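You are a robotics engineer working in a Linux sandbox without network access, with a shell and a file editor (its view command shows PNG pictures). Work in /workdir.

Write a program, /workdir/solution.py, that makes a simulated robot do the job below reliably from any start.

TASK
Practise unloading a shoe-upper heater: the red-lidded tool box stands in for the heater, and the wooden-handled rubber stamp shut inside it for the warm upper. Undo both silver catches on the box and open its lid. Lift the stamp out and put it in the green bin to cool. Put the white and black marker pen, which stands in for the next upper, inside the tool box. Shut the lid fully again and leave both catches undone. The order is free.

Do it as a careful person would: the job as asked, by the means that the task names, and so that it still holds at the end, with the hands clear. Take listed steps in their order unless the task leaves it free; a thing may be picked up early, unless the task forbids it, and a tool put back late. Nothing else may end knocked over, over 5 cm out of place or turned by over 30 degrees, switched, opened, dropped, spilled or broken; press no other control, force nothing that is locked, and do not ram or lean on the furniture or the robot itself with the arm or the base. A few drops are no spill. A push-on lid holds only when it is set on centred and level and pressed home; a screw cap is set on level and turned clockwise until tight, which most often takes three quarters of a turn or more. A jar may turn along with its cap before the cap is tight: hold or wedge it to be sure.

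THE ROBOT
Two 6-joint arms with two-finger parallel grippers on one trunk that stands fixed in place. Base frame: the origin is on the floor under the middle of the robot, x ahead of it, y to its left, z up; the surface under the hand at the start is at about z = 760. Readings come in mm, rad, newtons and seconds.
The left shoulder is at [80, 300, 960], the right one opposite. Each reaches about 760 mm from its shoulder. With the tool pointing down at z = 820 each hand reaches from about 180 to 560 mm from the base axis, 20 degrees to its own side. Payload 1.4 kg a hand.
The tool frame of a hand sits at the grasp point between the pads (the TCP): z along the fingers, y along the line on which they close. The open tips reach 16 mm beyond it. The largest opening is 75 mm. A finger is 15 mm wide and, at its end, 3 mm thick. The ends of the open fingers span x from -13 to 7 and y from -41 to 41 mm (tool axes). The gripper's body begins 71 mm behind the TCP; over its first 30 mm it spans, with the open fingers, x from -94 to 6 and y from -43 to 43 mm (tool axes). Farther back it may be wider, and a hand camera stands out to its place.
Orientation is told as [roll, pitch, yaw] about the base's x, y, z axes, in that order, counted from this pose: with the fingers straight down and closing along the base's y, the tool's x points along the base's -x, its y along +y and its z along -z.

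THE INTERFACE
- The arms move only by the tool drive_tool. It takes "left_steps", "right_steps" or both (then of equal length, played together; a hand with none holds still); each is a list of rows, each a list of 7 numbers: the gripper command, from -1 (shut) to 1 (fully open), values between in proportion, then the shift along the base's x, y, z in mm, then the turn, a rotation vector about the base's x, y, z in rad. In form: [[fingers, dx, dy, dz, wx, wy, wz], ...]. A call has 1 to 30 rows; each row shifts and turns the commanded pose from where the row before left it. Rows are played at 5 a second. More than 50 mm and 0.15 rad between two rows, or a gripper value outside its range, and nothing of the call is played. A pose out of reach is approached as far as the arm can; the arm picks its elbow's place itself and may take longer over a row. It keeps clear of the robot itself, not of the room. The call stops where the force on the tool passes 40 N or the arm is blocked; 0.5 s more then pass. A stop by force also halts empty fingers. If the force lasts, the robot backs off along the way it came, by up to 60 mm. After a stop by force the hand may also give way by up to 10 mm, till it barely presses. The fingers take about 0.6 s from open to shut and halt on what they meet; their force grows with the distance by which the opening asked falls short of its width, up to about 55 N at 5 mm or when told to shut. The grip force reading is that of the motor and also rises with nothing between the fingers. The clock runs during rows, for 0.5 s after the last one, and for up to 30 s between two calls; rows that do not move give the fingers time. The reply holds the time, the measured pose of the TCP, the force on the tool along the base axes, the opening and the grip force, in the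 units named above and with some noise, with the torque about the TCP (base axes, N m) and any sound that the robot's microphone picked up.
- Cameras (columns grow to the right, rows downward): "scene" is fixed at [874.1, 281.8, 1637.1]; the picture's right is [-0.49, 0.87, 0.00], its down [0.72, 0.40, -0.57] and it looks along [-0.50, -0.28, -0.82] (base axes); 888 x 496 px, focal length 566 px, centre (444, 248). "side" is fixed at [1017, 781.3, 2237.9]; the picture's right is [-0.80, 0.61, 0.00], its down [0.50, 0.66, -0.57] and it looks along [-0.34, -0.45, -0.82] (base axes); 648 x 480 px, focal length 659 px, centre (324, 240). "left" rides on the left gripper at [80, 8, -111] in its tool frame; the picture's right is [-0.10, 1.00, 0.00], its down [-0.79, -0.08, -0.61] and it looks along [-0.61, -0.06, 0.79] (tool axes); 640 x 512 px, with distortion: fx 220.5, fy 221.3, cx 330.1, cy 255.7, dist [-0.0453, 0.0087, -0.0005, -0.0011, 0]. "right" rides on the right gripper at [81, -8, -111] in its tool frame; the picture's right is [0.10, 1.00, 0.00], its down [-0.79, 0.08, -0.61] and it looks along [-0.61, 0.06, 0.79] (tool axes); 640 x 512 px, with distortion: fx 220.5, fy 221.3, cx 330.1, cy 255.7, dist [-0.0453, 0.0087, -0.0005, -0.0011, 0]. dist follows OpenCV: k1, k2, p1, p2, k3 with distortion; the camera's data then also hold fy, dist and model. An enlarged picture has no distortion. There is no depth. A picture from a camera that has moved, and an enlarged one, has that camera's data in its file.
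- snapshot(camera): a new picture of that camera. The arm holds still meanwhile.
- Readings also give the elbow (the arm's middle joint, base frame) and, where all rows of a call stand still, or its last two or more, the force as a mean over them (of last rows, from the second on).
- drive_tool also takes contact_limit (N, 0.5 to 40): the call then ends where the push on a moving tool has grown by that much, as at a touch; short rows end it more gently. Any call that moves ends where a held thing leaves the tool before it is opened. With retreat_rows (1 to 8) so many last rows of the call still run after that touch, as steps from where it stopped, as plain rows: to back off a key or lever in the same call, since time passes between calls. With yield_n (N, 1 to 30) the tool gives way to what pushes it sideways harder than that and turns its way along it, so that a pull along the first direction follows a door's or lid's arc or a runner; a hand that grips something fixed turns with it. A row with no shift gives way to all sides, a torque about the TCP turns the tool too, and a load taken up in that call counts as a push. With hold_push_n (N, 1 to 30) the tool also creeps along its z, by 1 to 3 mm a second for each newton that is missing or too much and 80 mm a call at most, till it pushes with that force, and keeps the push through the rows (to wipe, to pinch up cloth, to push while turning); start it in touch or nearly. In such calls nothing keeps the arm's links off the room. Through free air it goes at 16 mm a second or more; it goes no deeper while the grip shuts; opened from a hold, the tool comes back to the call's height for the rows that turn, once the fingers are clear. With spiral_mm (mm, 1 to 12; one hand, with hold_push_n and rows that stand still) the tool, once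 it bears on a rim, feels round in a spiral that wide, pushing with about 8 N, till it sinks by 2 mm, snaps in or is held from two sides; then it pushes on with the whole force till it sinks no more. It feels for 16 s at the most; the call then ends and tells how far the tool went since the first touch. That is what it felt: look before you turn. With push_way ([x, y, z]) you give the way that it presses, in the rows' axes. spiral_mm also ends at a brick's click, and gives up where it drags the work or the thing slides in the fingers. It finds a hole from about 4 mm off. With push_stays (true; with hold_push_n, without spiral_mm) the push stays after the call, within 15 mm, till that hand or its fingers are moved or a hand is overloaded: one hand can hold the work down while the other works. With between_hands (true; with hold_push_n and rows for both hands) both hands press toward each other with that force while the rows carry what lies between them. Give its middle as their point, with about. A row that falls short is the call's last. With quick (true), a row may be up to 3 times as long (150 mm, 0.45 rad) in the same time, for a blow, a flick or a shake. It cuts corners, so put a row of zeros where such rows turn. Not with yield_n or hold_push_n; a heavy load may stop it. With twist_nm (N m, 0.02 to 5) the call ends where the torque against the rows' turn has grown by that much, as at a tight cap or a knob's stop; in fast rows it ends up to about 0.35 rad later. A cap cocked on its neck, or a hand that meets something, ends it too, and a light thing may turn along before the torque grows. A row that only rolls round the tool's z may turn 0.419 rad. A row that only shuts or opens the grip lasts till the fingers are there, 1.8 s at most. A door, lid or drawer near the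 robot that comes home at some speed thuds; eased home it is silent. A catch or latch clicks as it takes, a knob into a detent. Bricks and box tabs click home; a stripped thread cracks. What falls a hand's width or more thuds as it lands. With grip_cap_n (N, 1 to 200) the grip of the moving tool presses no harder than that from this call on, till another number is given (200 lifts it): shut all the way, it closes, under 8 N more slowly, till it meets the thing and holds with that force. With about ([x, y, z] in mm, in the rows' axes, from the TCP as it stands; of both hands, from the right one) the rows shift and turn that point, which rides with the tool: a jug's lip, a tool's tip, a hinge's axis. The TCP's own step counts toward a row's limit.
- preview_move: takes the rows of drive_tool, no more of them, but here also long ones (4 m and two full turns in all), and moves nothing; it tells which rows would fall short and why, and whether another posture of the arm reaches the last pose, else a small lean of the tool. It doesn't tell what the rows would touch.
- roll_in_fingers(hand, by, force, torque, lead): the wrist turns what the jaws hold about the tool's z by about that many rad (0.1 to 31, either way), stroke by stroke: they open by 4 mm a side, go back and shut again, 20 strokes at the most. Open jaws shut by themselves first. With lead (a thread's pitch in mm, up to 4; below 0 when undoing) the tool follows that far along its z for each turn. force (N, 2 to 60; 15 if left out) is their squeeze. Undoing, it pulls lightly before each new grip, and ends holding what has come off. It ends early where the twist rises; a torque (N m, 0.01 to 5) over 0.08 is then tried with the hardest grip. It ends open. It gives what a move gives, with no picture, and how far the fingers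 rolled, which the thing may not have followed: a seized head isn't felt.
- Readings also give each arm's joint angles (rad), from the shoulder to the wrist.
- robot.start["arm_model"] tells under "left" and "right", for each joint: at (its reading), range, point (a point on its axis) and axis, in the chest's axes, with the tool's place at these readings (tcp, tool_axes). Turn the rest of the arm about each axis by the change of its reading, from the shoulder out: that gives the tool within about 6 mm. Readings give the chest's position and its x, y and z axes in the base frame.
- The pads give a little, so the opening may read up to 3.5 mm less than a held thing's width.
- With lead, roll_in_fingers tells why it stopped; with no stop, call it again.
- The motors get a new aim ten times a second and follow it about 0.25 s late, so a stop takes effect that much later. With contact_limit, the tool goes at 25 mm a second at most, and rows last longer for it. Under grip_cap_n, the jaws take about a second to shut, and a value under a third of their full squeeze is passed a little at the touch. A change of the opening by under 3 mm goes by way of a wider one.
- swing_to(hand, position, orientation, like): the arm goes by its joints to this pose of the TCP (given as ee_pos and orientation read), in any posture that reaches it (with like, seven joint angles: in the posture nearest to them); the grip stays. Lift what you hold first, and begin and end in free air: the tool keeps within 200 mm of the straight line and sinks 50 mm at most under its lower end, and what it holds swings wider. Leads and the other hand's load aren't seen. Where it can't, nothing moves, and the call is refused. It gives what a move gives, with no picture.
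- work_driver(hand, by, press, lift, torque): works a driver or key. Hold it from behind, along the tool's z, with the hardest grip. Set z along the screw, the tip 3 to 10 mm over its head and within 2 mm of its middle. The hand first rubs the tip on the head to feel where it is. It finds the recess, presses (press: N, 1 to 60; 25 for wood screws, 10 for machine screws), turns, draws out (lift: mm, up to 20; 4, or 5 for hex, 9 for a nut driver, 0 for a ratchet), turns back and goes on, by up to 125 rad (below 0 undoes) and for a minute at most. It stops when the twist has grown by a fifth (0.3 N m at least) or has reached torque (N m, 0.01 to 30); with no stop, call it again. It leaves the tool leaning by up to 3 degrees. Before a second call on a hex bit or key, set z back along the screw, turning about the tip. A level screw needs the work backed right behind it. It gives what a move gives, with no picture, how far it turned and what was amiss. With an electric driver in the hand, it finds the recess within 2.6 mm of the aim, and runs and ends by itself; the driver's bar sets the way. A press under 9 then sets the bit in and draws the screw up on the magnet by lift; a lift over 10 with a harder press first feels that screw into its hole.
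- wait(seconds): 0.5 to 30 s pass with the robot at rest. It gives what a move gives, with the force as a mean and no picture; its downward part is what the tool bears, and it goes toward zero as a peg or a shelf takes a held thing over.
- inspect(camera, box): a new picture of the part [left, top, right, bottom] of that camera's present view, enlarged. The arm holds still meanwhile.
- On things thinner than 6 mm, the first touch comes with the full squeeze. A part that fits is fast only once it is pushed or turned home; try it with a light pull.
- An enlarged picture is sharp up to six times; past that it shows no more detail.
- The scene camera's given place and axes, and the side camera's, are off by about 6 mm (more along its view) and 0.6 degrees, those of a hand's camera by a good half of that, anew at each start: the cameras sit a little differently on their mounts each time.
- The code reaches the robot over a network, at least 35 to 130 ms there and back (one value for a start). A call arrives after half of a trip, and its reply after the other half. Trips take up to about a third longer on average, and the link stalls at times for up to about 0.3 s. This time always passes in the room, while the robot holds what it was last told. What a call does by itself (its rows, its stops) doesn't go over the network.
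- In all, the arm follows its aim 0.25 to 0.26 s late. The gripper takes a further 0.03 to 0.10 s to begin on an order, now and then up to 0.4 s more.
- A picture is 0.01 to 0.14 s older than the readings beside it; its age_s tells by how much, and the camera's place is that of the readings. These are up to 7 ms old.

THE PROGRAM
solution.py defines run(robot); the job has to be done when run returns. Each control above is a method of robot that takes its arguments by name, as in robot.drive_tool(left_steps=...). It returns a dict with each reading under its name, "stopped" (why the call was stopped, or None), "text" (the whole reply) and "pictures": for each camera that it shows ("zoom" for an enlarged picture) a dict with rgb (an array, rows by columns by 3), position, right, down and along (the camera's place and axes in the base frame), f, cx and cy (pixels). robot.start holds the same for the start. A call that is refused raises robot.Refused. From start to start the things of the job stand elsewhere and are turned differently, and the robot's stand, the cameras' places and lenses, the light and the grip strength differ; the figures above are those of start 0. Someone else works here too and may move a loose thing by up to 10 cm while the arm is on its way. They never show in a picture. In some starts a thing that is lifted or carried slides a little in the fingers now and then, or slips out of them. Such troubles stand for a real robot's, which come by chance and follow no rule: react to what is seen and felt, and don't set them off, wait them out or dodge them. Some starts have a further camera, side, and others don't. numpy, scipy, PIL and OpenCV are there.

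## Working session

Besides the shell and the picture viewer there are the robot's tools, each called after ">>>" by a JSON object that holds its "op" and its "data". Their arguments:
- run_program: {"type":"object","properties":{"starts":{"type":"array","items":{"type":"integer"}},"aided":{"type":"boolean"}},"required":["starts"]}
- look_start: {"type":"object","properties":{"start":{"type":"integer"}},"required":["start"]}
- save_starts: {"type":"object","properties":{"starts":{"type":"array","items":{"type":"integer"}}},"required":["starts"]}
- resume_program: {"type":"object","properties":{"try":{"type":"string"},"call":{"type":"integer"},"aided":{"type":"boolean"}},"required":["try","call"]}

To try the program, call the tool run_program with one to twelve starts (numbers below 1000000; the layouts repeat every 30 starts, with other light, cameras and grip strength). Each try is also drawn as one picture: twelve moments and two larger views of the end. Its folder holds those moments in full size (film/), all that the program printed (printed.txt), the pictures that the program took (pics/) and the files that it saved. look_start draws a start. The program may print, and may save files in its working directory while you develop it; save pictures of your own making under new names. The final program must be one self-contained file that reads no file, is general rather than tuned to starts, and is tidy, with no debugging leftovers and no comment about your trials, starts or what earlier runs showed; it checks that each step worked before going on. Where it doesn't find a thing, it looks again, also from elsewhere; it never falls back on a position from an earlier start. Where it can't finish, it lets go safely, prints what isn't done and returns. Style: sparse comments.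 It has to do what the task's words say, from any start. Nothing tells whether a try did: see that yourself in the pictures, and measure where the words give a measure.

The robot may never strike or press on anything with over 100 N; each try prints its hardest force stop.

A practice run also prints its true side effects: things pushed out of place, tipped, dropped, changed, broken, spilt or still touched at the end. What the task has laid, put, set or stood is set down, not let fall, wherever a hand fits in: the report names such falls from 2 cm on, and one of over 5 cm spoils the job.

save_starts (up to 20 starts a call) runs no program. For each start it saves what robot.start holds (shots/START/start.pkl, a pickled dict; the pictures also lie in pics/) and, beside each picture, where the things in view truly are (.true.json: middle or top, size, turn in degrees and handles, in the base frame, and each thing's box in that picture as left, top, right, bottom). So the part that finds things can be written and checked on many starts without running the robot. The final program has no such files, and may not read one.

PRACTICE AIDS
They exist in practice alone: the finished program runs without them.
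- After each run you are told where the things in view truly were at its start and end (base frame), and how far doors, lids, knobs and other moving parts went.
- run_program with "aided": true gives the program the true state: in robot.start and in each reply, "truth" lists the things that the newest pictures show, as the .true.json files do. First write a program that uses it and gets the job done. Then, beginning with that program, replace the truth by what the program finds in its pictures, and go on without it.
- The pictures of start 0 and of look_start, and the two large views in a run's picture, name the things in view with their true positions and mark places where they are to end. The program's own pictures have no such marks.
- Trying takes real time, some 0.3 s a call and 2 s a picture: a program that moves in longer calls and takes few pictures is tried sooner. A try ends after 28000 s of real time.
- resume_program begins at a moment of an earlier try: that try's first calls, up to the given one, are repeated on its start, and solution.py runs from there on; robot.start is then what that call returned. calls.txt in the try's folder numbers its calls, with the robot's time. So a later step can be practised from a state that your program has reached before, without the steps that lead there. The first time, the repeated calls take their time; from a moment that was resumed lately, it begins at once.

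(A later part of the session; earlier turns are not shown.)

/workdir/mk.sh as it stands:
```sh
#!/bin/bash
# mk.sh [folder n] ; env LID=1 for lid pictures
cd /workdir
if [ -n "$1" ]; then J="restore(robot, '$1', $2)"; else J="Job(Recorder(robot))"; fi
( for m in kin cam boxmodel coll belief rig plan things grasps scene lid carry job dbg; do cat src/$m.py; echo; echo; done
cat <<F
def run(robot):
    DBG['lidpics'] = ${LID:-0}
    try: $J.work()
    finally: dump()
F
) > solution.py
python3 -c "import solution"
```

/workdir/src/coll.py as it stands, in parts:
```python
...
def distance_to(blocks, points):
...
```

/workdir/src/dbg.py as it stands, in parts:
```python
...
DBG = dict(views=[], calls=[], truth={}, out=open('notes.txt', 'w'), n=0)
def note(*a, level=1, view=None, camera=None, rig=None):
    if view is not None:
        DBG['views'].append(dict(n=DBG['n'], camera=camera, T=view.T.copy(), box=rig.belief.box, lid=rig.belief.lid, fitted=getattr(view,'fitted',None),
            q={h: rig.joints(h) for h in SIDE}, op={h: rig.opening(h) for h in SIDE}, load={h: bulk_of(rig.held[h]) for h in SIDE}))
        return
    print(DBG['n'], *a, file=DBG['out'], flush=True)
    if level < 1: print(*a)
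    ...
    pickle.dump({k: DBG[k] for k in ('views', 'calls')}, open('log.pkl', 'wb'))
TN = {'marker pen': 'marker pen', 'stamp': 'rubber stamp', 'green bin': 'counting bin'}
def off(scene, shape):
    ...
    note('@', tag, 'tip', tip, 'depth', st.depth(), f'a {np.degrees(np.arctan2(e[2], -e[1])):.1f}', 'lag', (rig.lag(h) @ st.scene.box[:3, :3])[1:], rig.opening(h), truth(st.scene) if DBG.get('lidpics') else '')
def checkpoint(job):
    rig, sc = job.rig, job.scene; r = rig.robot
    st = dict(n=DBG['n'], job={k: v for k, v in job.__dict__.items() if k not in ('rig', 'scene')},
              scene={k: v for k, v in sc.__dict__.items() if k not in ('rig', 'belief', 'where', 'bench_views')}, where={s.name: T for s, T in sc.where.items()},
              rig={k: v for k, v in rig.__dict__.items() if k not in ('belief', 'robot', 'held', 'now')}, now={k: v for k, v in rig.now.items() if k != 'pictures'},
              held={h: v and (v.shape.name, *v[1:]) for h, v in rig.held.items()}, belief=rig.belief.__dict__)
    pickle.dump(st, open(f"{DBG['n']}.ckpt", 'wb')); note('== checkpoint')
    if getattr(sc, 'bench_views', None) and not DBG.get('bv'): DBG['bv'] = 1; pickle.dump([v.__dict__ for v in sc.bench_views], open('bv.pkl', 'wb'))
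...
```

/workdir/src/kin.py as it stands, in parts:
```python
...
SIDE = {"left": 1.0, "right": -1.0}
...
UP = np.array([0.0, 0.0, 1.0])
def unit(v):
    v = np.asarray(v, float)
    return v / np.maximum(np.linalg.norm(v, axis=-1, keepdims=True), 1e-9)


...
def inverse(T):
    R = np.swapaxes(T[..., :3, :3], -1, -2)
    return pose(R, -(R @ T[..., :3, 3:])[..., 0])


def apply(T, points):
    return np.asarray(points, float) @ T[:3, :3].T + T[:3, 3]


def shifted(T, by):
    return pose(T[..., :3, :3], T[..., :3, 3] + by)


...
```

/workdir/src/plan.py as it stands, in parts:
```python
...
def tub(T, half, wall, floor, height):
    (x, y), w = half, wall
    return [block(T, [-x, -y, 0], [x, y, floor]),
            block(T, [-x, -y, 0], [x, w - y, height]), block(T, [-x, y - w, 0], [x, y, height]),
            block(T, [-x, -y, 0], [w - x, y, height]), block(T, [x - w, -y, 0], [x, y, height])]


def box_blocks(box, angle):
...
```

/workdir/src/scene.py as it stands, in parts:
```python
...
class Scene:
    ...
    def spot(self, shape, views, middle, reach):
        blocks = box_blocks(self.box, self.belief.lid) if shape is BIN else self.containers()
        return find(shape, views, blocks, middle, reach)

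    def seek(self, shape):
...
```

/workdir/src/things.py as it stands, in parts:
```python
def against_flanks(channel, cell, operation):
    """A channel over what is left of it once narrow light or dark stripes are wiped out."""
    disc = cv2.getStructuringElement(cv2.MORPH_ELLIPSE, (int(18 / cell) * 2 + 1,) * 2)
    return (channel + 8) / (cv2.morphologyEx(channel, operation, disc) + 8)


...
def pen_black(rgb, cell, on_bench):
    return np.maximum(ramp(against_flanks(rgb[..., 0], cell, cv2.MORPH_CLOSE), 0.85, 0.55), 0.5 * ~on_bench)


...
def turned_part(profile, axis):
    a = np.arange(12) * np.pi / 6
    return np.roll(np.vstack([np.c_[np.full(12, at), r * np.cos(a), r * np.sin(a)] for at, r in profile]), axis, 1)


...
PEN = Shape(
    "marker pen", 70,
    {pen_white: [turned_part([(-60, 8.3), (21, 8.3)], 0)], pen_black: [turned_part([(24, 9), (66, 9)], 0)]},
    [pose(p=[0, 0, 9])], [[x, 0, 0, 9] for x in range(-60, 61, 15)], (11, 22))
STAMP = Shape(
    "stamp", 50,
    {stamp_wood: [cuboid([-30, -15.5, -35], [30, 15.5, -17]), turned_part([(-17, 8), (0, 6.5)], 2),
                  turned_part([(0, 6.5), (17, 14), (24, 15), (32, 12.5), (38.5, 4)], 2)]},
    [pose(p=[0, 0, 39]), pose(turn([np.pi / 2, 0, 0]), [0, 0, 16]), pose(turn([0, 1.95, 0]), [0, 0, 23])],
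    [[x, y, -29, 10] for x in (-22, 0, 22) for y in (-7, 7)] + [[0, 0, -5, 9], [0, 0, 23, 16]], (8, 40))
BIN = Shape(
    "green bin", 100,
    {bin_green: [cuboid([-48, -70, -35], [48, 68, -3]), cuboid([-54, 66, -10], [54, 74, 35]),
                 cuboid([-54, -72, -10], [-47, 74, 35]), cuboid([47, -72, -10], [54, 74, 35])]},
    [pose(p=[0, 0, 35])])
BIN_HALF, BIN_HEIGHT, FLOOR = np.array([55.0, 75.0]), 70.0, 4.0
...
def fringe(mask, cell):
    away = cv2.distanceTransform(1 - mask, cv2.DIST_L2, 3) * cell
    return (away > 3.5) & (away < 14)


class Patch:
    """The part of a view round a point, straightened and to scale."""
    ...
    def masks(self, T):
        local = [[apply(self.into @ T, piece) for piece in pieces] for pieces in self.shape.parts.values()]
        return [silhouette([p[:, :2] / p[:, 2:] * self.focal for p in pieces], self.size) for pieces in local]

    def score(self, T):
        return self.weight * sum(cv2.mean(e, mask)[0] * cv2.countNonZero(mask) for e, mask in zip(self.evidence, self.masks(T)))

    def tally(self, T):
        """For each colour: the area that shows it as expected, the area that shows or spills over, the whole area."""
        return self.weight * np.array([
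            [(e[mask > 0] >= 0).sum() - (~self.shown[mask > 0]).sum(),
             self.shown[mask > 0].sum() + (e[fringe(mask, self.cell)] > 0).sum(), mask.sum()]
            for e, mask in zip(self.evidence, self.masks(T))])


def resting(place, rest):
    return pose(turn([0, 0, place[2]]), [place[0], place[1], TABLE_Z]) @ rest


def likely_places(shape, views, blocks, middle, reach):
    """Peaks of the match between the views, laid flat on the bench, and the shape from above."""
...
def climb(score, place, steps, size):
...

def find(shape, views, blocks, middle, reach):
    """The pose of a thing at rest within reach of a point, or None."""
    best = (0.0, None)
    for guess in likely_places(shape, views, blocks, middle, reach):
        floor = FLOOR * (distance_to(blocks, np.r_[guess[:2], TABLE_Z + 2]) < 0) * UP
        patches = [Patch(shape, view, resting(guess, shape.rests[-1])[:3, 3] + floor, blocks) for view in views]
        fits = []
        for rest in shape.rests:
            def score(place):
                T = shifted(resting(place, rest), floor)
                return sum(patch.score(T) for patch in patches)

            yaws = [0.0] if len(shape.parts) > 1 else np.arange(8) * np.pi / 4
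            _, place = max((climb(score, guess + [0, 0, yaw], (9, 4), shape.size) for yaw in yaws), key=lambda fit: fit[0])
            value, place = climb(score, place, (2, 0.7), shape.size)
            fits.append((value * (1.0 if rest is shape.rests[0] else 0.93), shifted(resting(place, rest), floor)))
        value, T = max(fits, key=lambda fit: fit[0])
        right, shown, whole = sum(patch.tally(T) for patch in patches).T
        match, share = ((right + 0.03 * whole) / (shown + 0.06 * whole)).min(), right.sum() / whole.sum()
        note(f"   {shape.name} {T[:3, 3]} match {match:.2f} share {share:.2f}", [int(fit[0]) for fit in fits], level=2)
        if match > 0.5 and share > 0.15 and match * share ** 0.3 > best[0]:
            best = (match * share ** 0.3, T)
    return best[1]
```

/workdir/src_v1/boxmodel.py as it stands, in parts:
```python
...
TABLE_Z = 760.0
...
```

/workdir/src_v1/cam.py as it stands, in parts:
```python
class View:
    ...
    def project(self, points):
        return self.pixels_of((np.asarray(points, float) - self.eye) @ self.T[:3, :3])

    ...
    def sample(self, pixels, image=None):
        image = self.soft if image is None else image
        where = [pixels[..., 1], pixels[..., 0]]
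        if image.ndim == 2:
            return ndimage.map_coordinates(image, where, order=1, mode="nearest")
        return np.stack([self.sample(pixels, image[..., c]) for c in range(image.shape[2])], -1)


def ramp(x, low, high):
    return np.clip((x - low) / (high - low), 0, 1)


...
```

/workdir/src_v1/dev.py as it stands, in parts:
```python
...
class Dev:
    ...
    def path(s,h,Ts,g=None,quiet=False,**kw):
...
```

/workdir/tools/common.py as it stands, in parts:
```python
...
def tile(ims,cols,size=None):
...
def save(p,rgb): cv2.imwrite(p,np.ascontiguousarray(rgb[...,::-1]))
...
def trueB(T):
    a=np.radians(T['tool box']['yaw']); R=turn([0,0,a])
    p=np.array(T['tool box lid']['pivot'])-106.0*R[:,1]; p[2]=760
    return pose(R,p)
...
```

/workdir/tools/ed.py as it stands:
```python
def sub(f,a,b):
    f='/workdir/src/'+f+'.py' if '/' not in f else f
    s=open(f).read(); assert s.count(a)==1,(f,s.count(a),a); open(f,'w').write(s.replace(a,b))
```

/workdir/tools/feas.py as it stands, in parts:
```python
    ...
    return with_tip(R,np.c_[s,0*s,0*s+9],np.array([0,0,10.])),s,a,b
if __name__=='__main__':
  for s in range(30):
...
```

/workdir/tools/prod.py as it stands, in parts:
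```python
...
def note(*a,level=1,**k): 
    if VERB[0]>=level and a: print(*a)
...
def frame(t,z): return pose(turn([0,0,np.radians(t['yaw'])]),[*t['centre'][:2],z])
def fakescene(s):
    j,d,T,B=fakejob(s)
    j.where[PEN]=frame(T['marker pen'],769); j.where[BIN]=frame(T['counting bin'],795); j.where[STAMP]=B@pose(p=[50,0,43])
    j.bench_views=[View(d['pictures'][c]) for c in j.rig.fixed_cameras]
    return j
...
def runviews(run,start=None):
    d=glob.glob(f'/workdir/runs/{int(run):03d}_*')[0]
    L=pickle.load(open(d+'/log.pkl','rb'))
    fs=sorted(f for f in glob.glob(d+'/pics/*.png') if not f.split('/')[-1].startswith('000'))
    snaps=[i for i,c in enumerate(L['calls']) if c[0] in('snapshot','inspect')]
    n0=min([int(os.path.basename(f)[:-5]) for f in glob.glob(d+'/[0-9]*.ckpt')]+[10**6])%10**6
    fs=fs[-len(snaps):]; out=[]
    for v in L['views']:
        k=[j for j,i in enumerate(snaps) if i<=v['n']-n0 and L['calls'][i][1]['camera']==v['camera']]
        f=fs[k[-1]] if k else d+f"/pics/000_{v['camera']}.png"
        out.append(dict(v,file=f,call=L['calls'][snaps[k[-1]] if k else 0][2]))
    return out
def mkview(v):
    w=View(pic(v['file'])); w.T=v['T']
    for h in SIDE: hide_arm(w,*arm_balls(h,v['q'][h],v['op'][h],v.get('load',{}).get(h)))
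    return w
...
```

View /workdir/runs/023_start3/film.png

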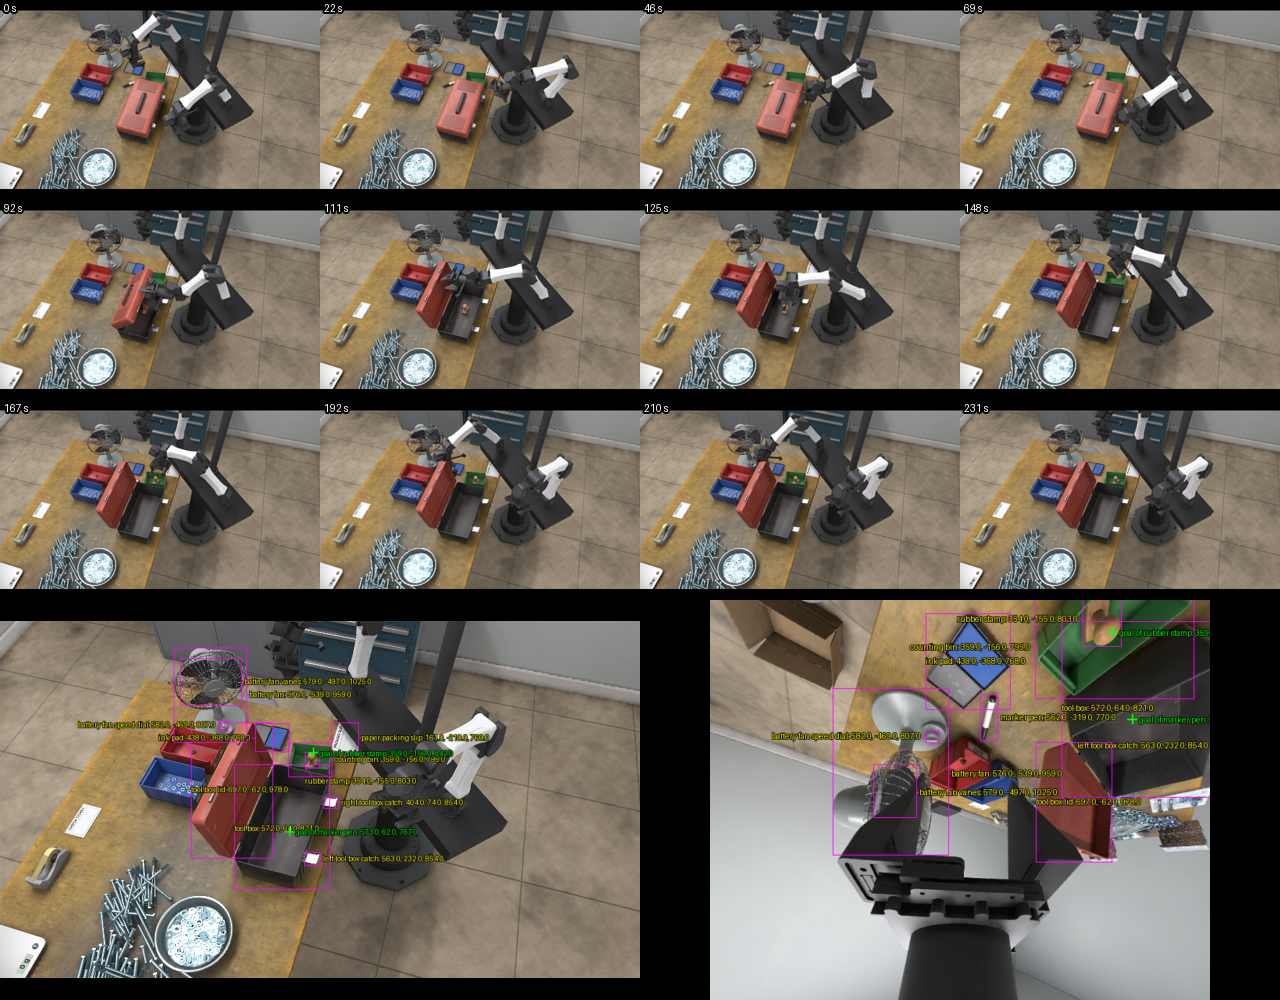

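```bash
cd /workdir && cat tools/common.py tools/ov.py && python3 - <<'E'
import re
s=open('/workdir/tools/common.py').read()
s+='''
def rundir(run):
    r=str(run).split('.'); return sorted(glob.glob(f"/workdir/runs/{int(r[0]):03d}_start{r[1] if len(r)>1 else '*'}"))[0]
'''
open('/workdir/tools/common.py','w').write(s)
import glob
for f in glob.glob('/workdir/tools/*.py'):
    s=open(f).read(); t=s.replace("glob.glob(f'/workdir/runs/{int(run):03d}_*')[0]","rundir(run)")
    if t!=s: open(f,'w').write(t); print(f)
E
ls runs/023_start3/pics | tail -30 | tr '\n' ' '
```

```text
import pickle, json, glob, numpy as np, cv2
def load(s):
    d=pickle.load(open(f'/workdir/shots/{s}/start.pkl','rb'))
    T={}
    for f in sorted(glob.glob(f'/workdir/shots/{s}/pics/*.true.json')):
        for t in json.load(open(f))['things']:
            T.setdefault(t['name'],t)
    return d,T
def tile(ims,cols,size=None):
    if size is None: size=(max(i.shape[1] for i in ims),max(i.shape[0] for i in ims))
    rows=(len(ims)+cols-1)//cols
    out=np.zeros((rows*size[1],cols*size[0],3),np.uint8)
    for k,i in enumerate(ims):
        sc=min(size[0]/i.shape[1],size[1]/i.shape[0])
        if abs(sc-1)>1e-3: i=cv2.resize(i,(int(i.shape[1]*sc),int(i.shape[0]*sc)),interpolation=cv2.INTER_AREA if sc<1 else cv2.INTER_CUBIC)
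        r,c=divmod(k,cols)
        out[r*size[1]:r*size[1]+i.shape[0],c*size[0]:c*size[0]+i.shape[1]]=i
    return out
def save(p,rgb): cv2.imwrite(p,np.ascontiguousarray(rgb[...,::-1]))
import sys; sys.path.insert(0,'/workdir/src')
from kin import *
np.set_printoptions(precision=2,suppress=True,linewidth=170)
def pic(f):
    f=f.replace('.png','')
    c={k:(np.array(v) if isinstance(v,list) else v) for k,v in json.load(open(f+'.json')).items()}
    c['rgb']=np.ascontiguousarray(cv2.imread(f+'.png')[...,::-1]); return c
def prj(c,P):
    d=np.atleast_2d(np.array(P,float))-c['position']; z=d@c['along']
    x,y=d@c['right']/z,d@c['down']/z
    if 'dist' in c:
        k=c['dist']; r=x*x+y*y; g=1+k[0]*r+k[1]*r*r
        x,y=x*g+2*k[2]*x*y+k[3]*(r+2*x*x),y*g+k[2]*(r+2*y*y)+2*k[3]*x*y
    return np.stack([c['cx']+c['f']*x,c['cy']+c.get('fy',c['f'])*y],1)
def poly(im,c,P,col,closed=False):
    cv2.polylines(im,[np.round((prj(c,P)-0.5)*16).astype(np.int32)],closed,col,1,cv2.LINE_AA,4)
def txt(im,c,P,s,col=(255,255,0)):
    cv2.putText(im,s,tuple(int(v) for v in prj(c,P)[0]),0,0.4,col,1)
def trueB(T):
    a=np.radians(T['tool box']['yaw']); R=turn([0,0,a])
    p=np.array(T['tool box lid']['pivot'])-106.0*R[:,1]; p[2]=760
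    return pose(R,p)
def rect(c,B,o,a,b,na,nb,sc):
    A,Bb=np.meshgrid(np.arange(int(na*sc))/sc,np.arange(int(nb*sc))/sc)
    P=np.array(o)+A.reshape(-1,1)*np.array(a)+Bb.reshape(-1,1)*np.array(b)
    p=(prj(c,apply(B,P))-0.5).reshape(A.shape+(2,)).astype(np.float32)
    return cv2.remap(c['rgb'],p[...,0],p[...,1],cv2.INTER_CUBIC)
from prod import *
# ov.py run n,n,n [cols] [w] : views with hidden mask outline
run=sys.argv[1]; ns=eval('['+sys.argv[2]+']'); ims=[]
for v in runviews(run):
    if v['n'] in ns:
        w=mkview(v); im=w.rgb.copy()
        cs,_=cv2.findContours(np.uint8(w.hidden),cv2.RETR_LIST,cv2.CHAIN_APPROX_NONE); cv2.drawContours(im,cs,-1,(0,200,255),1)
        a,b,k=box_edges(apply(inverse(v['box']),w.eye),v['lid'])
        for p in w.project(apply(v['box'],a)): cv2.circle(im,(int(p[0]+.5),int(p[1]+.5)),1,(255,255,0),-1)
        cv2.putText(im,f"{v['n']} {v['camera']} {v['fitted']}",(5,25),0,0.8,(255,255,0),2); ims.append(im)
cols=int(sys.argv[3]) if len(sys.argv)>3 else 3; W=int(sys.argv[4]) if len(sys.argv)>4 else 540
save('/workdir/v/a.png',tile(ims,cols,(W,int(W*.8))))
/workdir/tools/sheet.py
/workdir/tools/prod.py
145_scene.json 145_scene.png 153_right.json 153_right.png 154_scene.json 154_scene.png 156_right.json 156_right.png 157_scene.json 157_scene.png 159_right.json 159_right.png 160_scene.json 160_scene.png 162_right.json 162_right.png 163_scene.json 163_scene.png 165_right.json 165_right.png 166_scene.json 166_scene.png 168_right.json 168_right.png 169_scene.json 169_scene.png 171_right.json 171_right.png 172_scene.json 172_scene.png 
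```

```bash
cd /workdir && cat > tools/ev.py <<'E'
from prod import *
TN = {PEN: 'marker pen', STAMP: 'rubber stamp', BIN: 'counting bin'}
def cases(runs):
    for run in runs:
        T={}
        for v in runviews(run):
            now={t['name']:t for t in v['call'].get('truth',[])}; T.update(now)
            if 'tool box' not in T or 'counting bin' not in T: continue
            C=v['box']@inverse(trueB(T)); v['true']={}
            for sh,n in TN.items():
                if n in now: v['true'][sh]=C@frame(now[n],now[n]['centre'][2])
            b=C@frame(T['counting bin'],795)
            v['blocks']=box_blocks(v['box'],v['lid']); v['blocks2']=v['blocks']+tub(shifted(b,-UP*35),BIN_HALF,4,FLOOR,BIN_HEIGHT)
            v['run']=run; yield v
def allruns(*ns): return [f"{n}.{d.split('start')[-1]}" for n in ns for d in sorted(glob.glob(f'/workdir/runs/{n:03d}_*'))]
def show(p,w,T,label):
    u,v=np.meshgrid(*[np.arange(p.size)-p.size//2]*2)
    rays=unit(np.stack([u,v,np.full(u.shape,p.focal)],-1))@p.into[:3,:3]
    im=np.uint8(w.sample(w.project(w.eye+rays*100))).copy()
    e=np.zeros_like(im); e[...,0]=(p.evidence[0]+1)*127*p.shown; e[...,1]=(p.evidence[-1]+1)*127*p.shown; e[...,2]=~p.shown*120
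    for m in p.masks(T): cv2.drawContours(e,cv2.findContours(m,cv2.RETR_LIST,cv2.CHAIN_APPROX_NONE)[0],-1,(255,255,255),1)
    im=np.hstack([im,e]); cv2.putText(im,label,(2,12),0,0.42,(0,255,255),1); return im
if __name__=='__main__':
    out=[]
    for v in cases(allruns(*eval(sys.argv[1]+','))):
        if PEN not in v['true'] or v['true'][PEN][2,3]>776 or any(l is not None for l in v['load'].values()): continue
        w=mkview(v); T=v['true'][PEN]; p=Patch(PEN,w,T[:3,3],v['blocks2'])
        fl=(T[2,3]>771)*4*UP; f=lambda q:p.score(shifted(resting(q,PEN.rests[0]),fl))
        a=np.arctan2(T[1,0],T[0,0])
        _,q=max((climb(f,np.r_[T[:2,3],a+k],(4,2,.7),70) for k in (0,np.pi)),key=lambda x:x[0])
        T2=shifted(resting(q,PEN.rests[0]),fl); r,s,wh=p.tally(T2).T
        m=(r+.03*wh)/(s+.06*wh)
        if p.shown[sum(p.masks(T))>0].mean()>.5: out.append((m.min(),v['camera'],m,show(p,w,T2,f"{v['run']} {v['n']} {v['camera']} {m.round(2)} d{300/p.weight:.0f}")))
    for c in ('right','left','scene','side'):
        o=[x[2] for x in out if x[1]==c]
        if o: print(c,len(o),np.percentile(o,[0,10,50],axis=0).T)
    out=sorted([o for o in out if o[1] in sys.argv[2]],key=lambda x:x[0])
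    save('/workdir/v/a.png',tile([o[3] for o in out[:20]],4))
E
cd tools && python3 ev.py 23 right
```

```text
right 29 [[0.39 0.69 0.85]
 [0.36 0.39 0.7 ]]
left 6 [[0.05 0.36 0.8 ]
 [0.22 0.4  0.78]]
scene 22 [[0.5  0.59 0.74]
 [0.41 0.45 0.69]]
side 9 [[0.23 0.62 0.77]
 [0.03 0.45 0.72]]
```

View /workdir/v/a.png

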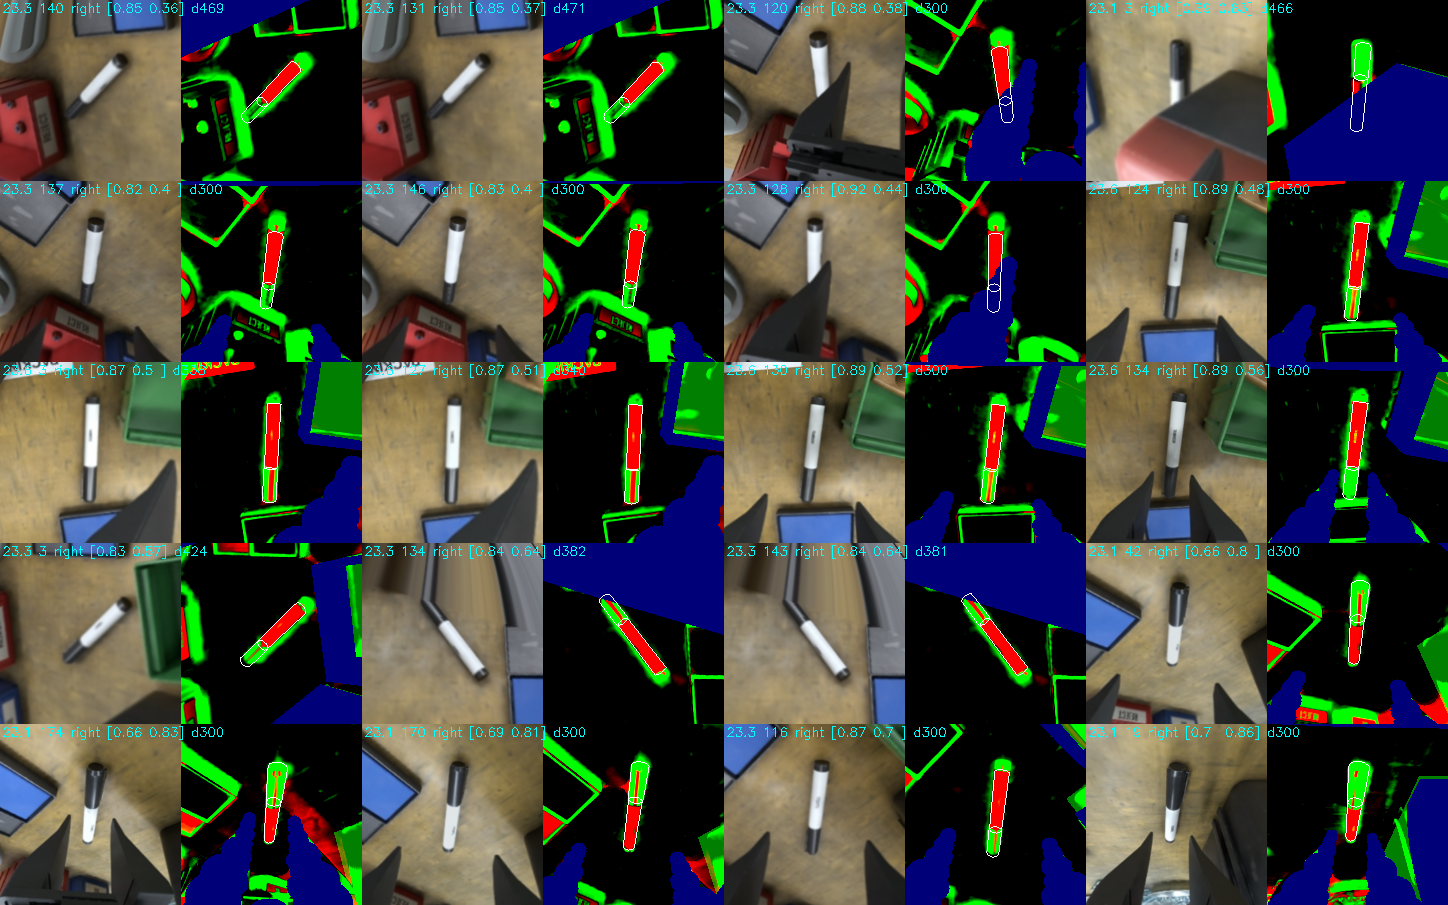

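```bash
cd /workdir && python3 - <<'E'
import sys; sys.path.insert(0,'tools')
from ed import sub
sub('things','''    return np.maximum(ramp(against_flanks(rgb[..., 0], cell, cv2.MORPH_CLOSE), 0.85, 0.55), 0.5 * ~on_bench)
''','''    grey = ramp(np.ptp(rgb, axis=-1) / (rgb.max(-1) + 15), 0.3, 0.17)
    return np.where(on_bench, grey * ramp(rgb.max(-1), 150, 100), 0.5)
''')
sub('things','''    {pen_white: [turned_part([(-60, 8.3), (21, 8.3)], 0)], pen_black: [turned_part([(24, 9), (66, 9)], 0)]},
''','''    {pen_white: [turned_part([(-59, 8.3), (21, 8.3)], 0)],
     pen_black: [turned_part([(24, 9), (66, 9)], 0), turned_part([(-68, 7), (-62, 7)], 0)]},
''')
sub('things','''        return self.weight * np.array([
            [(e[mask > 0] >= 0).sum() - (~self.shown[mask > 0]).sum(),
             self.shown[mask > 0].sum() + (e[fringe(mask, self.cell)] > 0).sum(), mask.sum()]
            for e, mask in zip(self.evidence, self.masks(T))])
''','''        masks = self.masks(T)
        around = fringe(np.max(masks, 0), self.cell)
        return self.weight * np.array([
            [(e[mask > 0] >= 0).sum() - (~self.shown[mask > 0]).sum(),
             self.shown[mask > 0].sum() + (e[around & fringe(mask, self.cell)] > 0).sum(), mask.sum()]
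            for e, mask in zip(self.evidence, masks)])
''')
E
cd tools && python3 ev.py 23 right,scene
```

```text
right 29 [[0.46 0.74 0.86]
 [0.52 0.58 0.78]]
left 6 [[0.06 0.4  0.83]
 [0.6  0.65 0.85]]
scene 21 [[0.29 0.66 0.77]
 [0.63 0.67 0.83]]
side 9 [[0.09 0.61 0.77]
 [0.03 0.32 0.64]]
```

View /workdir/v/a.png

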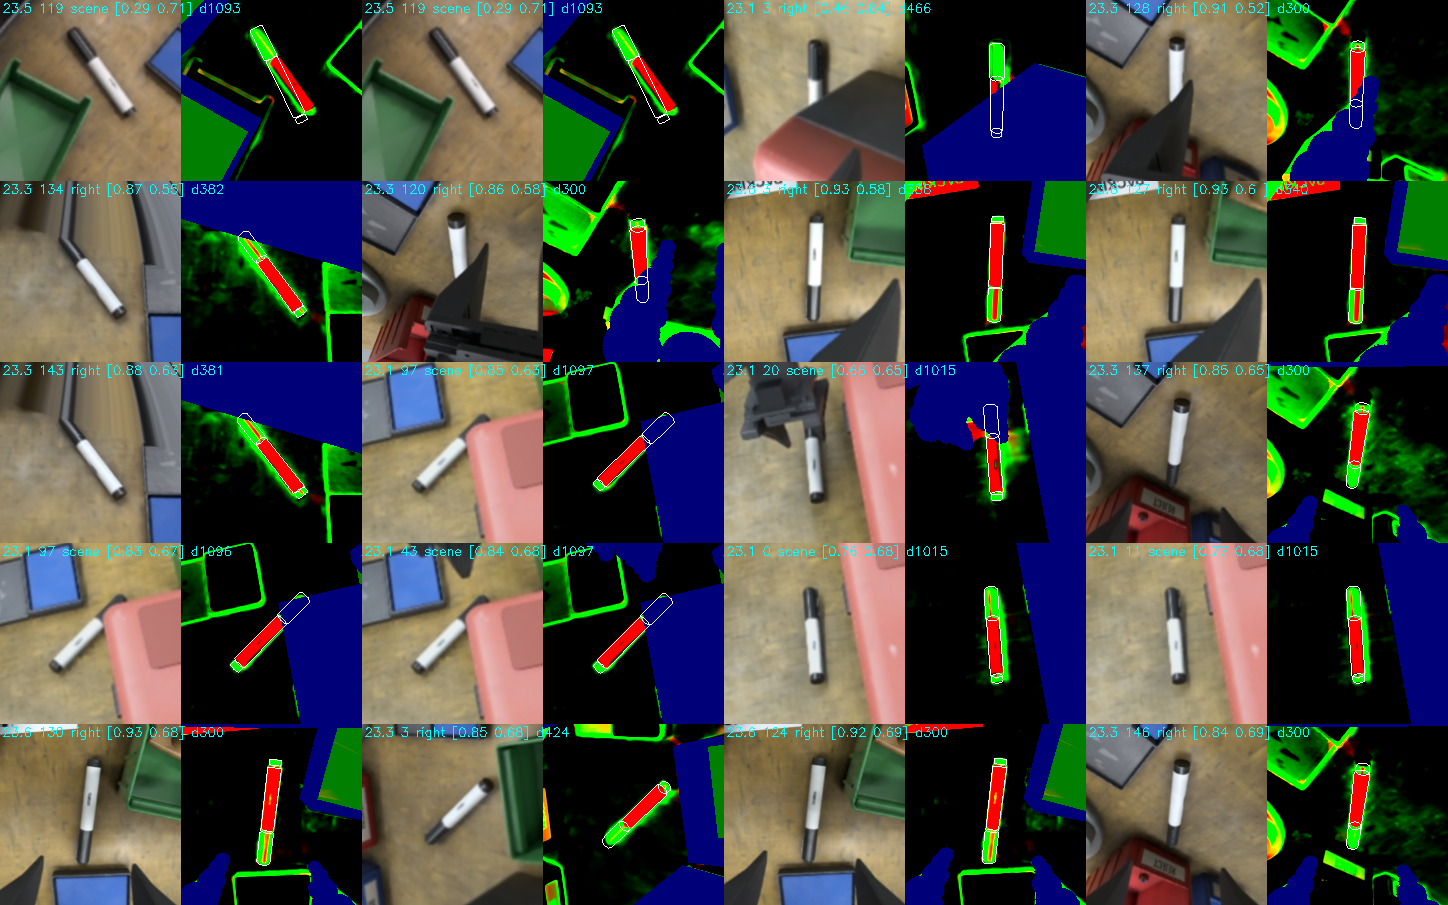

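```bash
cd /workdir && python3 - <<'E'
import sys; sys.path.insert(0,'tools')
from ed import sub
sub('things','''    grey = ramp(np.ptp(rgb, axis=-1) / (rgb.max(-1) + 15), 0.3, 0.17)
    return np.where(on_bench, grey * ramp(rgb.max(-1), 150, 100), 0.5)
''','''    warmth = (rgb[..., :2].max(-1) - rgb[..., 2]) / (rgb.max(-1) + 15)
    grey = ramp(warmth / np.clip(np.percentile(warmth, 65), 0.2, 0.45), 0.7, 0.35) * ramp(warmth, -0.4, -0.25)
    return np.where(on_bench, grey * ramp(rgb.max(-1), 170, 110), 0.5)
''')
s=open('src/things.py').read()
s=s[:s.index('def find(shape')]+'''def fit_shape(shape, views, blocks, guess, rests, yaws):
    """The pose near a guess that covers a thing's colours best, and from 0 to 1 how surely it is that thing."""
    floor = FLOOR * (distance_to(blocks, np.r_[guess[:2], TABLE_Z + 2]) < 0) * UP
    patches = [Patch(shape, view, resting(guess, shape.rests[-1])[:3, 3] + floor, blocks) for view in views]
    fits = []
    for rest in rests:
        def score(place):
            T = shifted(resting(place, rest), floor)
            return sum(patch.score(T) for patch in patches)

        _, place = max((climb(score, guess + [0, 0, yaw], (9, 4), shape.size) for yaw in yaws), key=lambda fit: fit[0])
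        value, place = climb(score, place, (2, 0.7), shape.size)
        fits.append((value * (1.0 if rest is shape.rests[0] else 0.9), shifted(resting(place, rest), floor)))
    value, T = max(fits, key=lambda fit: fit[0])
    right, shown, whole = sum(patch.tally(T) for patch in patches).T
    match, share = np.exp(np.log((right + 0.03 * whole) / (shown + 0.06 * whole)).mean()), right.sum() / whole.sum()
    note(f"   {shape.name} {T[:3, 3]} match {match:.2f} share {share:.2f}", [int(fit[0]) for fit in fits], level=2, cand=(T, match, share))
    return T, match * share ** 0.3 * (match > 0.58 and share > 0.2)


def find(shape, views, blocks, middle, reach, last=None):
    """The pose of a thing at rest within reach of a point, or None. Its last pose has a head start."""
    yaws = [0.0] if len(shape.parts) > 1 else np.arange(8) * np.pi / 4
    fits = [(None, 1e-9)] + [fit_shape(shape, views, blocks, guess, shape.rests, yaws)
                             for guess in likely_places(shape, views, blocks, middle, reach)]
    if last is not None:
        rest = max(shape.rests, key=lambda rest: np.abs(rest[2, :3]) @ np.abs(last[2, :3]))
        level = np.abs(rest[2, ::2]).argmin() * 2
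        yaw = np.arctan2(*last[1::-1, level]) - np.arctan2(*rest[1::-1, level])
        T, sureness = fit_shape(shape, views, blocks, np.r_[last[:2, 3], yaw], [rest], [0.0])
        fits.append((T, 1.2 * sureness))
    return max(fits, key=lambda fit: fit[1])[0]
'''
open('src/things.py','w').write(s)
sub('scene','''        return find(shape, views, blocks, middle, reach)
''','''        return find(shape, views, blocks, middle, reach, self.where[shape])
''')
sub('dbg','def note(*a, level=1, view=None, camera=None, rig=None):','def note(*a, level=1, view=None, camera=None, rig=None, cand=None):')
E
cat > tools/ev2.py <<'E'
import prod
from ev import *
# ev2.py runs shape reach : candidates of find on hand+scene pairs
C=[]
def nt(*a,cand=None,**k):
    if cand: C.append(cand)
prod.note=nt
sh=eval(sys.argv[2]); reach=float(sys.argv[3]); rows=[]; ims=[]; prev=None; miss=0
for v in cases(allruns(*eval(sys.argv[1]+','))):
    if prev is not None and prev['camera'] in SIDE and v['camera']=='scene' and v['n']==prev['n']+1 and all(l is None for l in v['load'].values()):
        t={**v['true'],**prev['true']}.get(sh); ws=[mkview(prev),mkview(v)]; bl=v['blocks' if sh is BIN else 'blocks2']; C.clear()
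        if t is not None or reach>300:
            f=find(sh,ws,bl,apply(v['box'],[150,30,0]) if reach>300 else t[:3,3],reach); hit=False
            for T,m,s in C:
                ok=t is not None and np.linalg.norm((T-t)[:3,3])<14; hit|=ok
                rows.append((ok,m,s))
                if (ok and (m<.66) and s>.2) or (not ok and m>.52 and s>.17):
                    ims.append((m if ok else 1.18-m,np.vstack([show(Patch(sh,w,T[:3,3],bl),w,T,f"{v['run']} {v['n']} {ok} {m:.2f} {s:.2f}") for w in ws])))
            if t is not None and not hit: print('no candidate',v['run'],v['n'],[round(float(Patch(sh,w,t[:3,3],bl).shown[sum(Patch(sh,w,t[:3,3],bl).masks(t))>0].mean()),1) for w in ws],end='; ')
    prev=v
R=np.array(rows); 
print('\ntrue',np.sort(R[(R[:,0]>0)&(R[:,2]>.2),1])[:12],(R[:,0]>0).sum()); print('false',np.sort(R[(R[:,0]==0)&(R[:,2]>.2),1])[::-1][:12])
if ims: save('/workdir/v/a.png',tile([i[1] for i in sorted(ims,key=lambda i:i[0])[:8]],4))
E
cd tools && time python3 ev2.py 23 PEN 420
```

```text
no candidate 23.3 79 [0.0, 0.1]; no candidate 23.3 82 [0.0, 0.0]; no candidate 23.3 86 [0.0, 0.1]; no candidate 23.5 126 [0.2, 0.0]; no candidate 23.5 130 [0.0, 0.0]; no candidate 23.6 11 [0.0, 0.0]; no candidate 23.6 82 [0.0, 0.0]; no candidate 23.6 85 [0.0, 0.3]; no candidate 23.6 89 [0.0, 0.1]; no candidate 23.6 121 [0.1, 0.0]; 
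true [0.68 0.69 0.71 0.72 0.73 0.73 0.73 0.74 0.75 0.76 0.76 0.76] 29
false [0.64 0.62 0.59 0.54 0.53 0.52 0.51 0.51 0.5  0.5  0.47 0.46]
real	1m3.384s
user	1m3.394s
sys	0m0.140s
```

View /workdir/v/a.png

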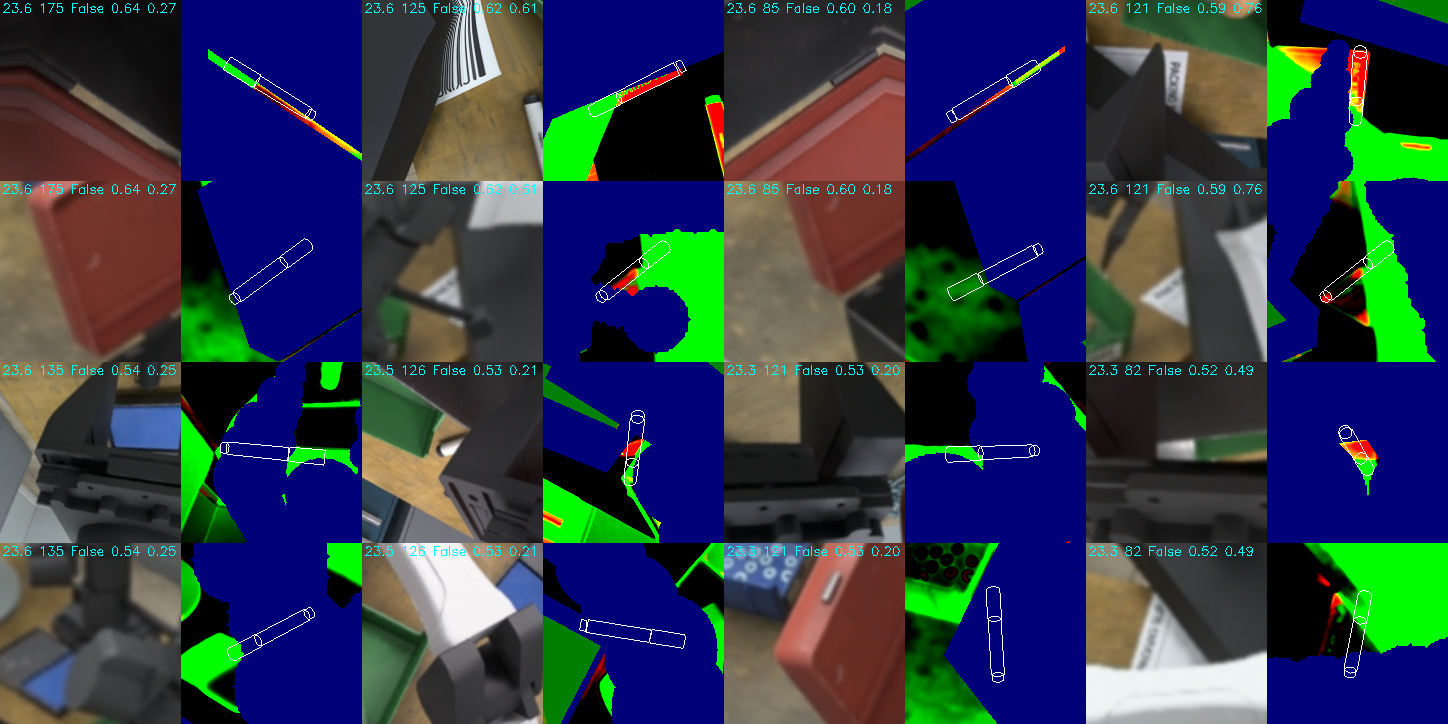

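```bash
cd /workdir && python3 - <<'E'
import sys; sys.path.insert(0,'tools')
from ed import sub
sub('/workdir/mk.sh',"    DBG['lidpics'] = ${LID:-0}\n","    DBG['lidpics'] = ${LID:-0}; DBG['steps'] = ${STEPS:-999}\n")
sub('/workdir/mk.sh',"    finally","    except Done: pass\n    finally")
sub('dbg','''def checkpoint(job):
''','''class Done(BaseException): pass
def checkpoint(job):
    checkpoint0(job); DBG['steps'] -= 1
    if DBG['steps'] < 0: raise Done
def checkpoint0(job):
''')
E
LID=1 STEPS=1 ./mk.sh 023_start5 87
```

```text
(no output)
```

>>> {"op": "resume_program", "data": {"try": "023_start5", "call": 87, "aided": true}}

```text
start 5: the program ran to its end; ended at 169 s after 48 calls; force stops 0; side effects: none; picture: runs/024_start5/film.png
truly, at the start (base frame, mm): left tool box catch middle [610.0, 185.0, 880.0], turned to 0.1 degrees (shut 0.0, open 80.0); right tool box catch middle [451.0, 27.0, 880.0], turned to 0.1 degrees (shut 0.0, open 80.0); tool box lid middle [610.0, 26.0, 927.0], turned to -0.0 degrees (shut 0.0, open 105.0); counting bin middle [368.0, -141.0, 795.0], turned 58.0 degrees; marker pen middle [454.0, -256.0, 769.0], turned 30.0 degrees; tool box middle [610.0, 27.0, 821.0], turned -135.0 degrees; ink pad middle [474.0, -403.0, 768.0], turned -135.0 degrees; paper packing slip middle [196.0, -245.0, 760.0], its own corners [[208.0, -155.0, 761.0], [107.0, -264.0, 760.0], [184.0, -335.0, 760.0], [285.0, -227.0, 761.0]], 100% lying open; battery fan speed dial middle [617.0, -504.0, 807.0], turned to 0.0 degrees (shut 0.0, open 120.0); battery fan middle [611.0, -574.0, 959.0], turned 175.0 degrees; battery fan vanes middle [615.0, -533.0, 1025.0], turned to 0.0 degrees (shut 0.0, open 180.0); reject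 bin middle [767.0, -449.0, 805.0], turned -135.0 degrees; rusty small nut middle [764.0, -474.0, 769.0], turned -90.0 degrees; rusty lock nut middle [781.0, -435.0, 770.0], turned -115.0 degrees; small washer middle [823.0, -338.0, 765.0], turned -113.0 degrees
truly, at the end (base frame, mm): left tool box catch middle [605.0, 188.0, 854.0], turned to 80.0 degrees (shut 0.0, open 80.0); right tool box catch middle [450.0, 25.0, 854.0], turned to 80.0 degrees (shut 0.0, open 80.0); tool box lid middle [747.0, -101.0, 978.0], turned to 105.0 degrees (shut 0.0, open 105.0); rubber stamp middle [586.0, -17.0, 803.0], turned -134.0 degrees; counting bin middle [368.0, -141.0, 795.0], turned 58.0 degrees; marker pen middle [454.0, -256.0, 769.0], turned 30.0 degrees; tool box middle [618.0, 21.0, 821.0], turned -133.0 degrees; battery fan vanes middle [615.0, -533.0, 1025.0], turned to 0.0 degrees (shut 0.0, open 180.0); ink pad middle [474.0, -403.0, 768.0], turned -135.0 degrees; paper packing slip middle [196.0, -245.0, 760.0], its own corners [[208.0, -155.0, 761.0], [107.0, -264.0, 760.0], [184.0, -335.0, 760.0], [285.0, -227.0, 761.0]], 100% lying open; battery fan middle [611.0, -574.0, 959.0], turned 175.0 degrees; battery fan speed dial middle [617.0, -504.0, 807.0], turned to 0.0 degrees (shut 0.0, open 120.0)
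truly, parts that move: left tool box catch turns from 0 (shut) to 80 (open) degrees: 0.1 at the start, 0.1 to 80 on the way, 80 at the end; right tool box catch turns from 0 (shut) to 80 (open) degrees: 0.1 at the start, -0 to 80 on the way, 80 at the end; tool box lid turns from 0 (shut) to 105 (open) degrees: -0 at the start, -0 to 105 on the way, 105 at the end; battery fan speed dial turns from 0 (shut) to 120 (open) degrees: 0 at the start, 0 to 0 on the way, 0 at the end; battery fan vanes turns from 0 (shut) to 180 (open) degrees: 0 at the start, 0 to 0 on the way, 0 at the end
```

```bash
cd /workdir && sed -i 's/| cut -c1-170/| sed -E "\/@\/s\/box \\[[^]]*\\] -[0-9.]* true\/true\/" | cut -c1-170/' nn && ./nn 24
```

```text
87 == checkpoint
89 catch 112.0 0.9 box [615.6 25.4] -134.7 true [609 27] -135.0 [80.0, 79.9, -0.0]
91 catch -112.0 0.86 box [615.6 25.5] -134.7 true [609 27] -135.0 [80.0, 79.9, -0.0]
91 stroke left [0 -90 0 0 88]
100 @ ('lift', 4) tip [-0.3 -102.7 140.1] depth 0 a 4.4 lag [-13.7 -40.7] 75.0 true [609 26] -135.0 [80.0, 80.0, 3.7]
102 @ ('lift', 10) tip [0 -98.5 165.2] depth 0 a 11.4 lag [-4.2 -21.5] 75.0 true [609 26] -135.0 [80.0, 80.0, 11.1]
104 @ ('lift', 20) tip [0.6 -91.2 191.9] depth 0 a 19.0 lag [-3.8 -23] 75.0 true [609 26] -135.0 [80.0, 80.0, 18.7]
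106 @ ('lift', 30) tip [0.7 -75 217.9] depth 5 a 26.8 lag [-2.6 -30.5] 75.0 true [609 26] -135.0 [80.0, 80.0, 26.3]
109 @ ('carry', 42, 20) tip [0.8 -29.1 265.4] depth 18 a 42.6 lag [-2.9 -14.4] 59.4 true [609 27] -135.0 [80.0, 80.0, 42.3]
111 @ ('carry', 54, 24) tip [0.5 6.1 291.7] depth 27 a 52.5 lag [-2.5 -15.5] 44.0 true [607 27] -135.0 [80.0, 80.0, 51.5]
113 @ ('carry', 62, (27)) tip [1.6 34.5 302] depth 47 a 55.4 lag [-1.1 -15.7] 33.2 true [607 28] -135.0 [80.0, 80.0, 53.1]
115 @ narrow tip [1.2 42.1 306.4] depth 47 a 57.8 lag [-1.9 -7.9] 20.4 true [606 28] -135.0 [80.0, 80.0, 56.2]
117 @ pinch tip [1.2 41.9 308.1] depth 45 a 58.5 lag [-2.1 -6.3] 20.3 true [606 28] -135.0 [80.0, 80.0, 56.2]
119 @ ('swing', 72, 28) tip [0.9 68.6 327.5] depth 17 a 74.9 lag [-1 -1.2] 8.3 true [601 31] -135.0 [80.0, 80.0, 67.7]
121 @ ('swing', 80, 28) tip [1.1 95.7 333.1] depth 6 a 85.5 lag [-2.6 5.4] 7.3 true [601 31] -135.0 [80.0, 80.0, 75.6]
124 @ ('swing', 87.5, 28) tip [-1.8 120.3 333.2] depth 13 a 90.4 lag [-4.6 4.3] 7.5 true [606 29] -135.0 [80.0, 80.0, 81.0]
126 @ ('swing', 95, 28) tip [-5.9 146.3 333.3] depth 32 a 92.3 lag [-5 3] 7.5 true [620.5 17.3] -133.0 [80.0, 80.0, 83.0]
132 read_lid [0.0, 1.0]
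132 place_box [15, 15, 0.06] box [627.8 16.5] -133.6 true [619.5 18.3] -133.0 [80.0, 80.0, 105.0]
135 stamp [595 -20.2 803] match 0.88 share 0.73 [1975, 1321, 1088]
135 stamp [49.2 1.6 43] up 1.0 err [9 -3.2 0] yaw 0
135 == checkpoint
```

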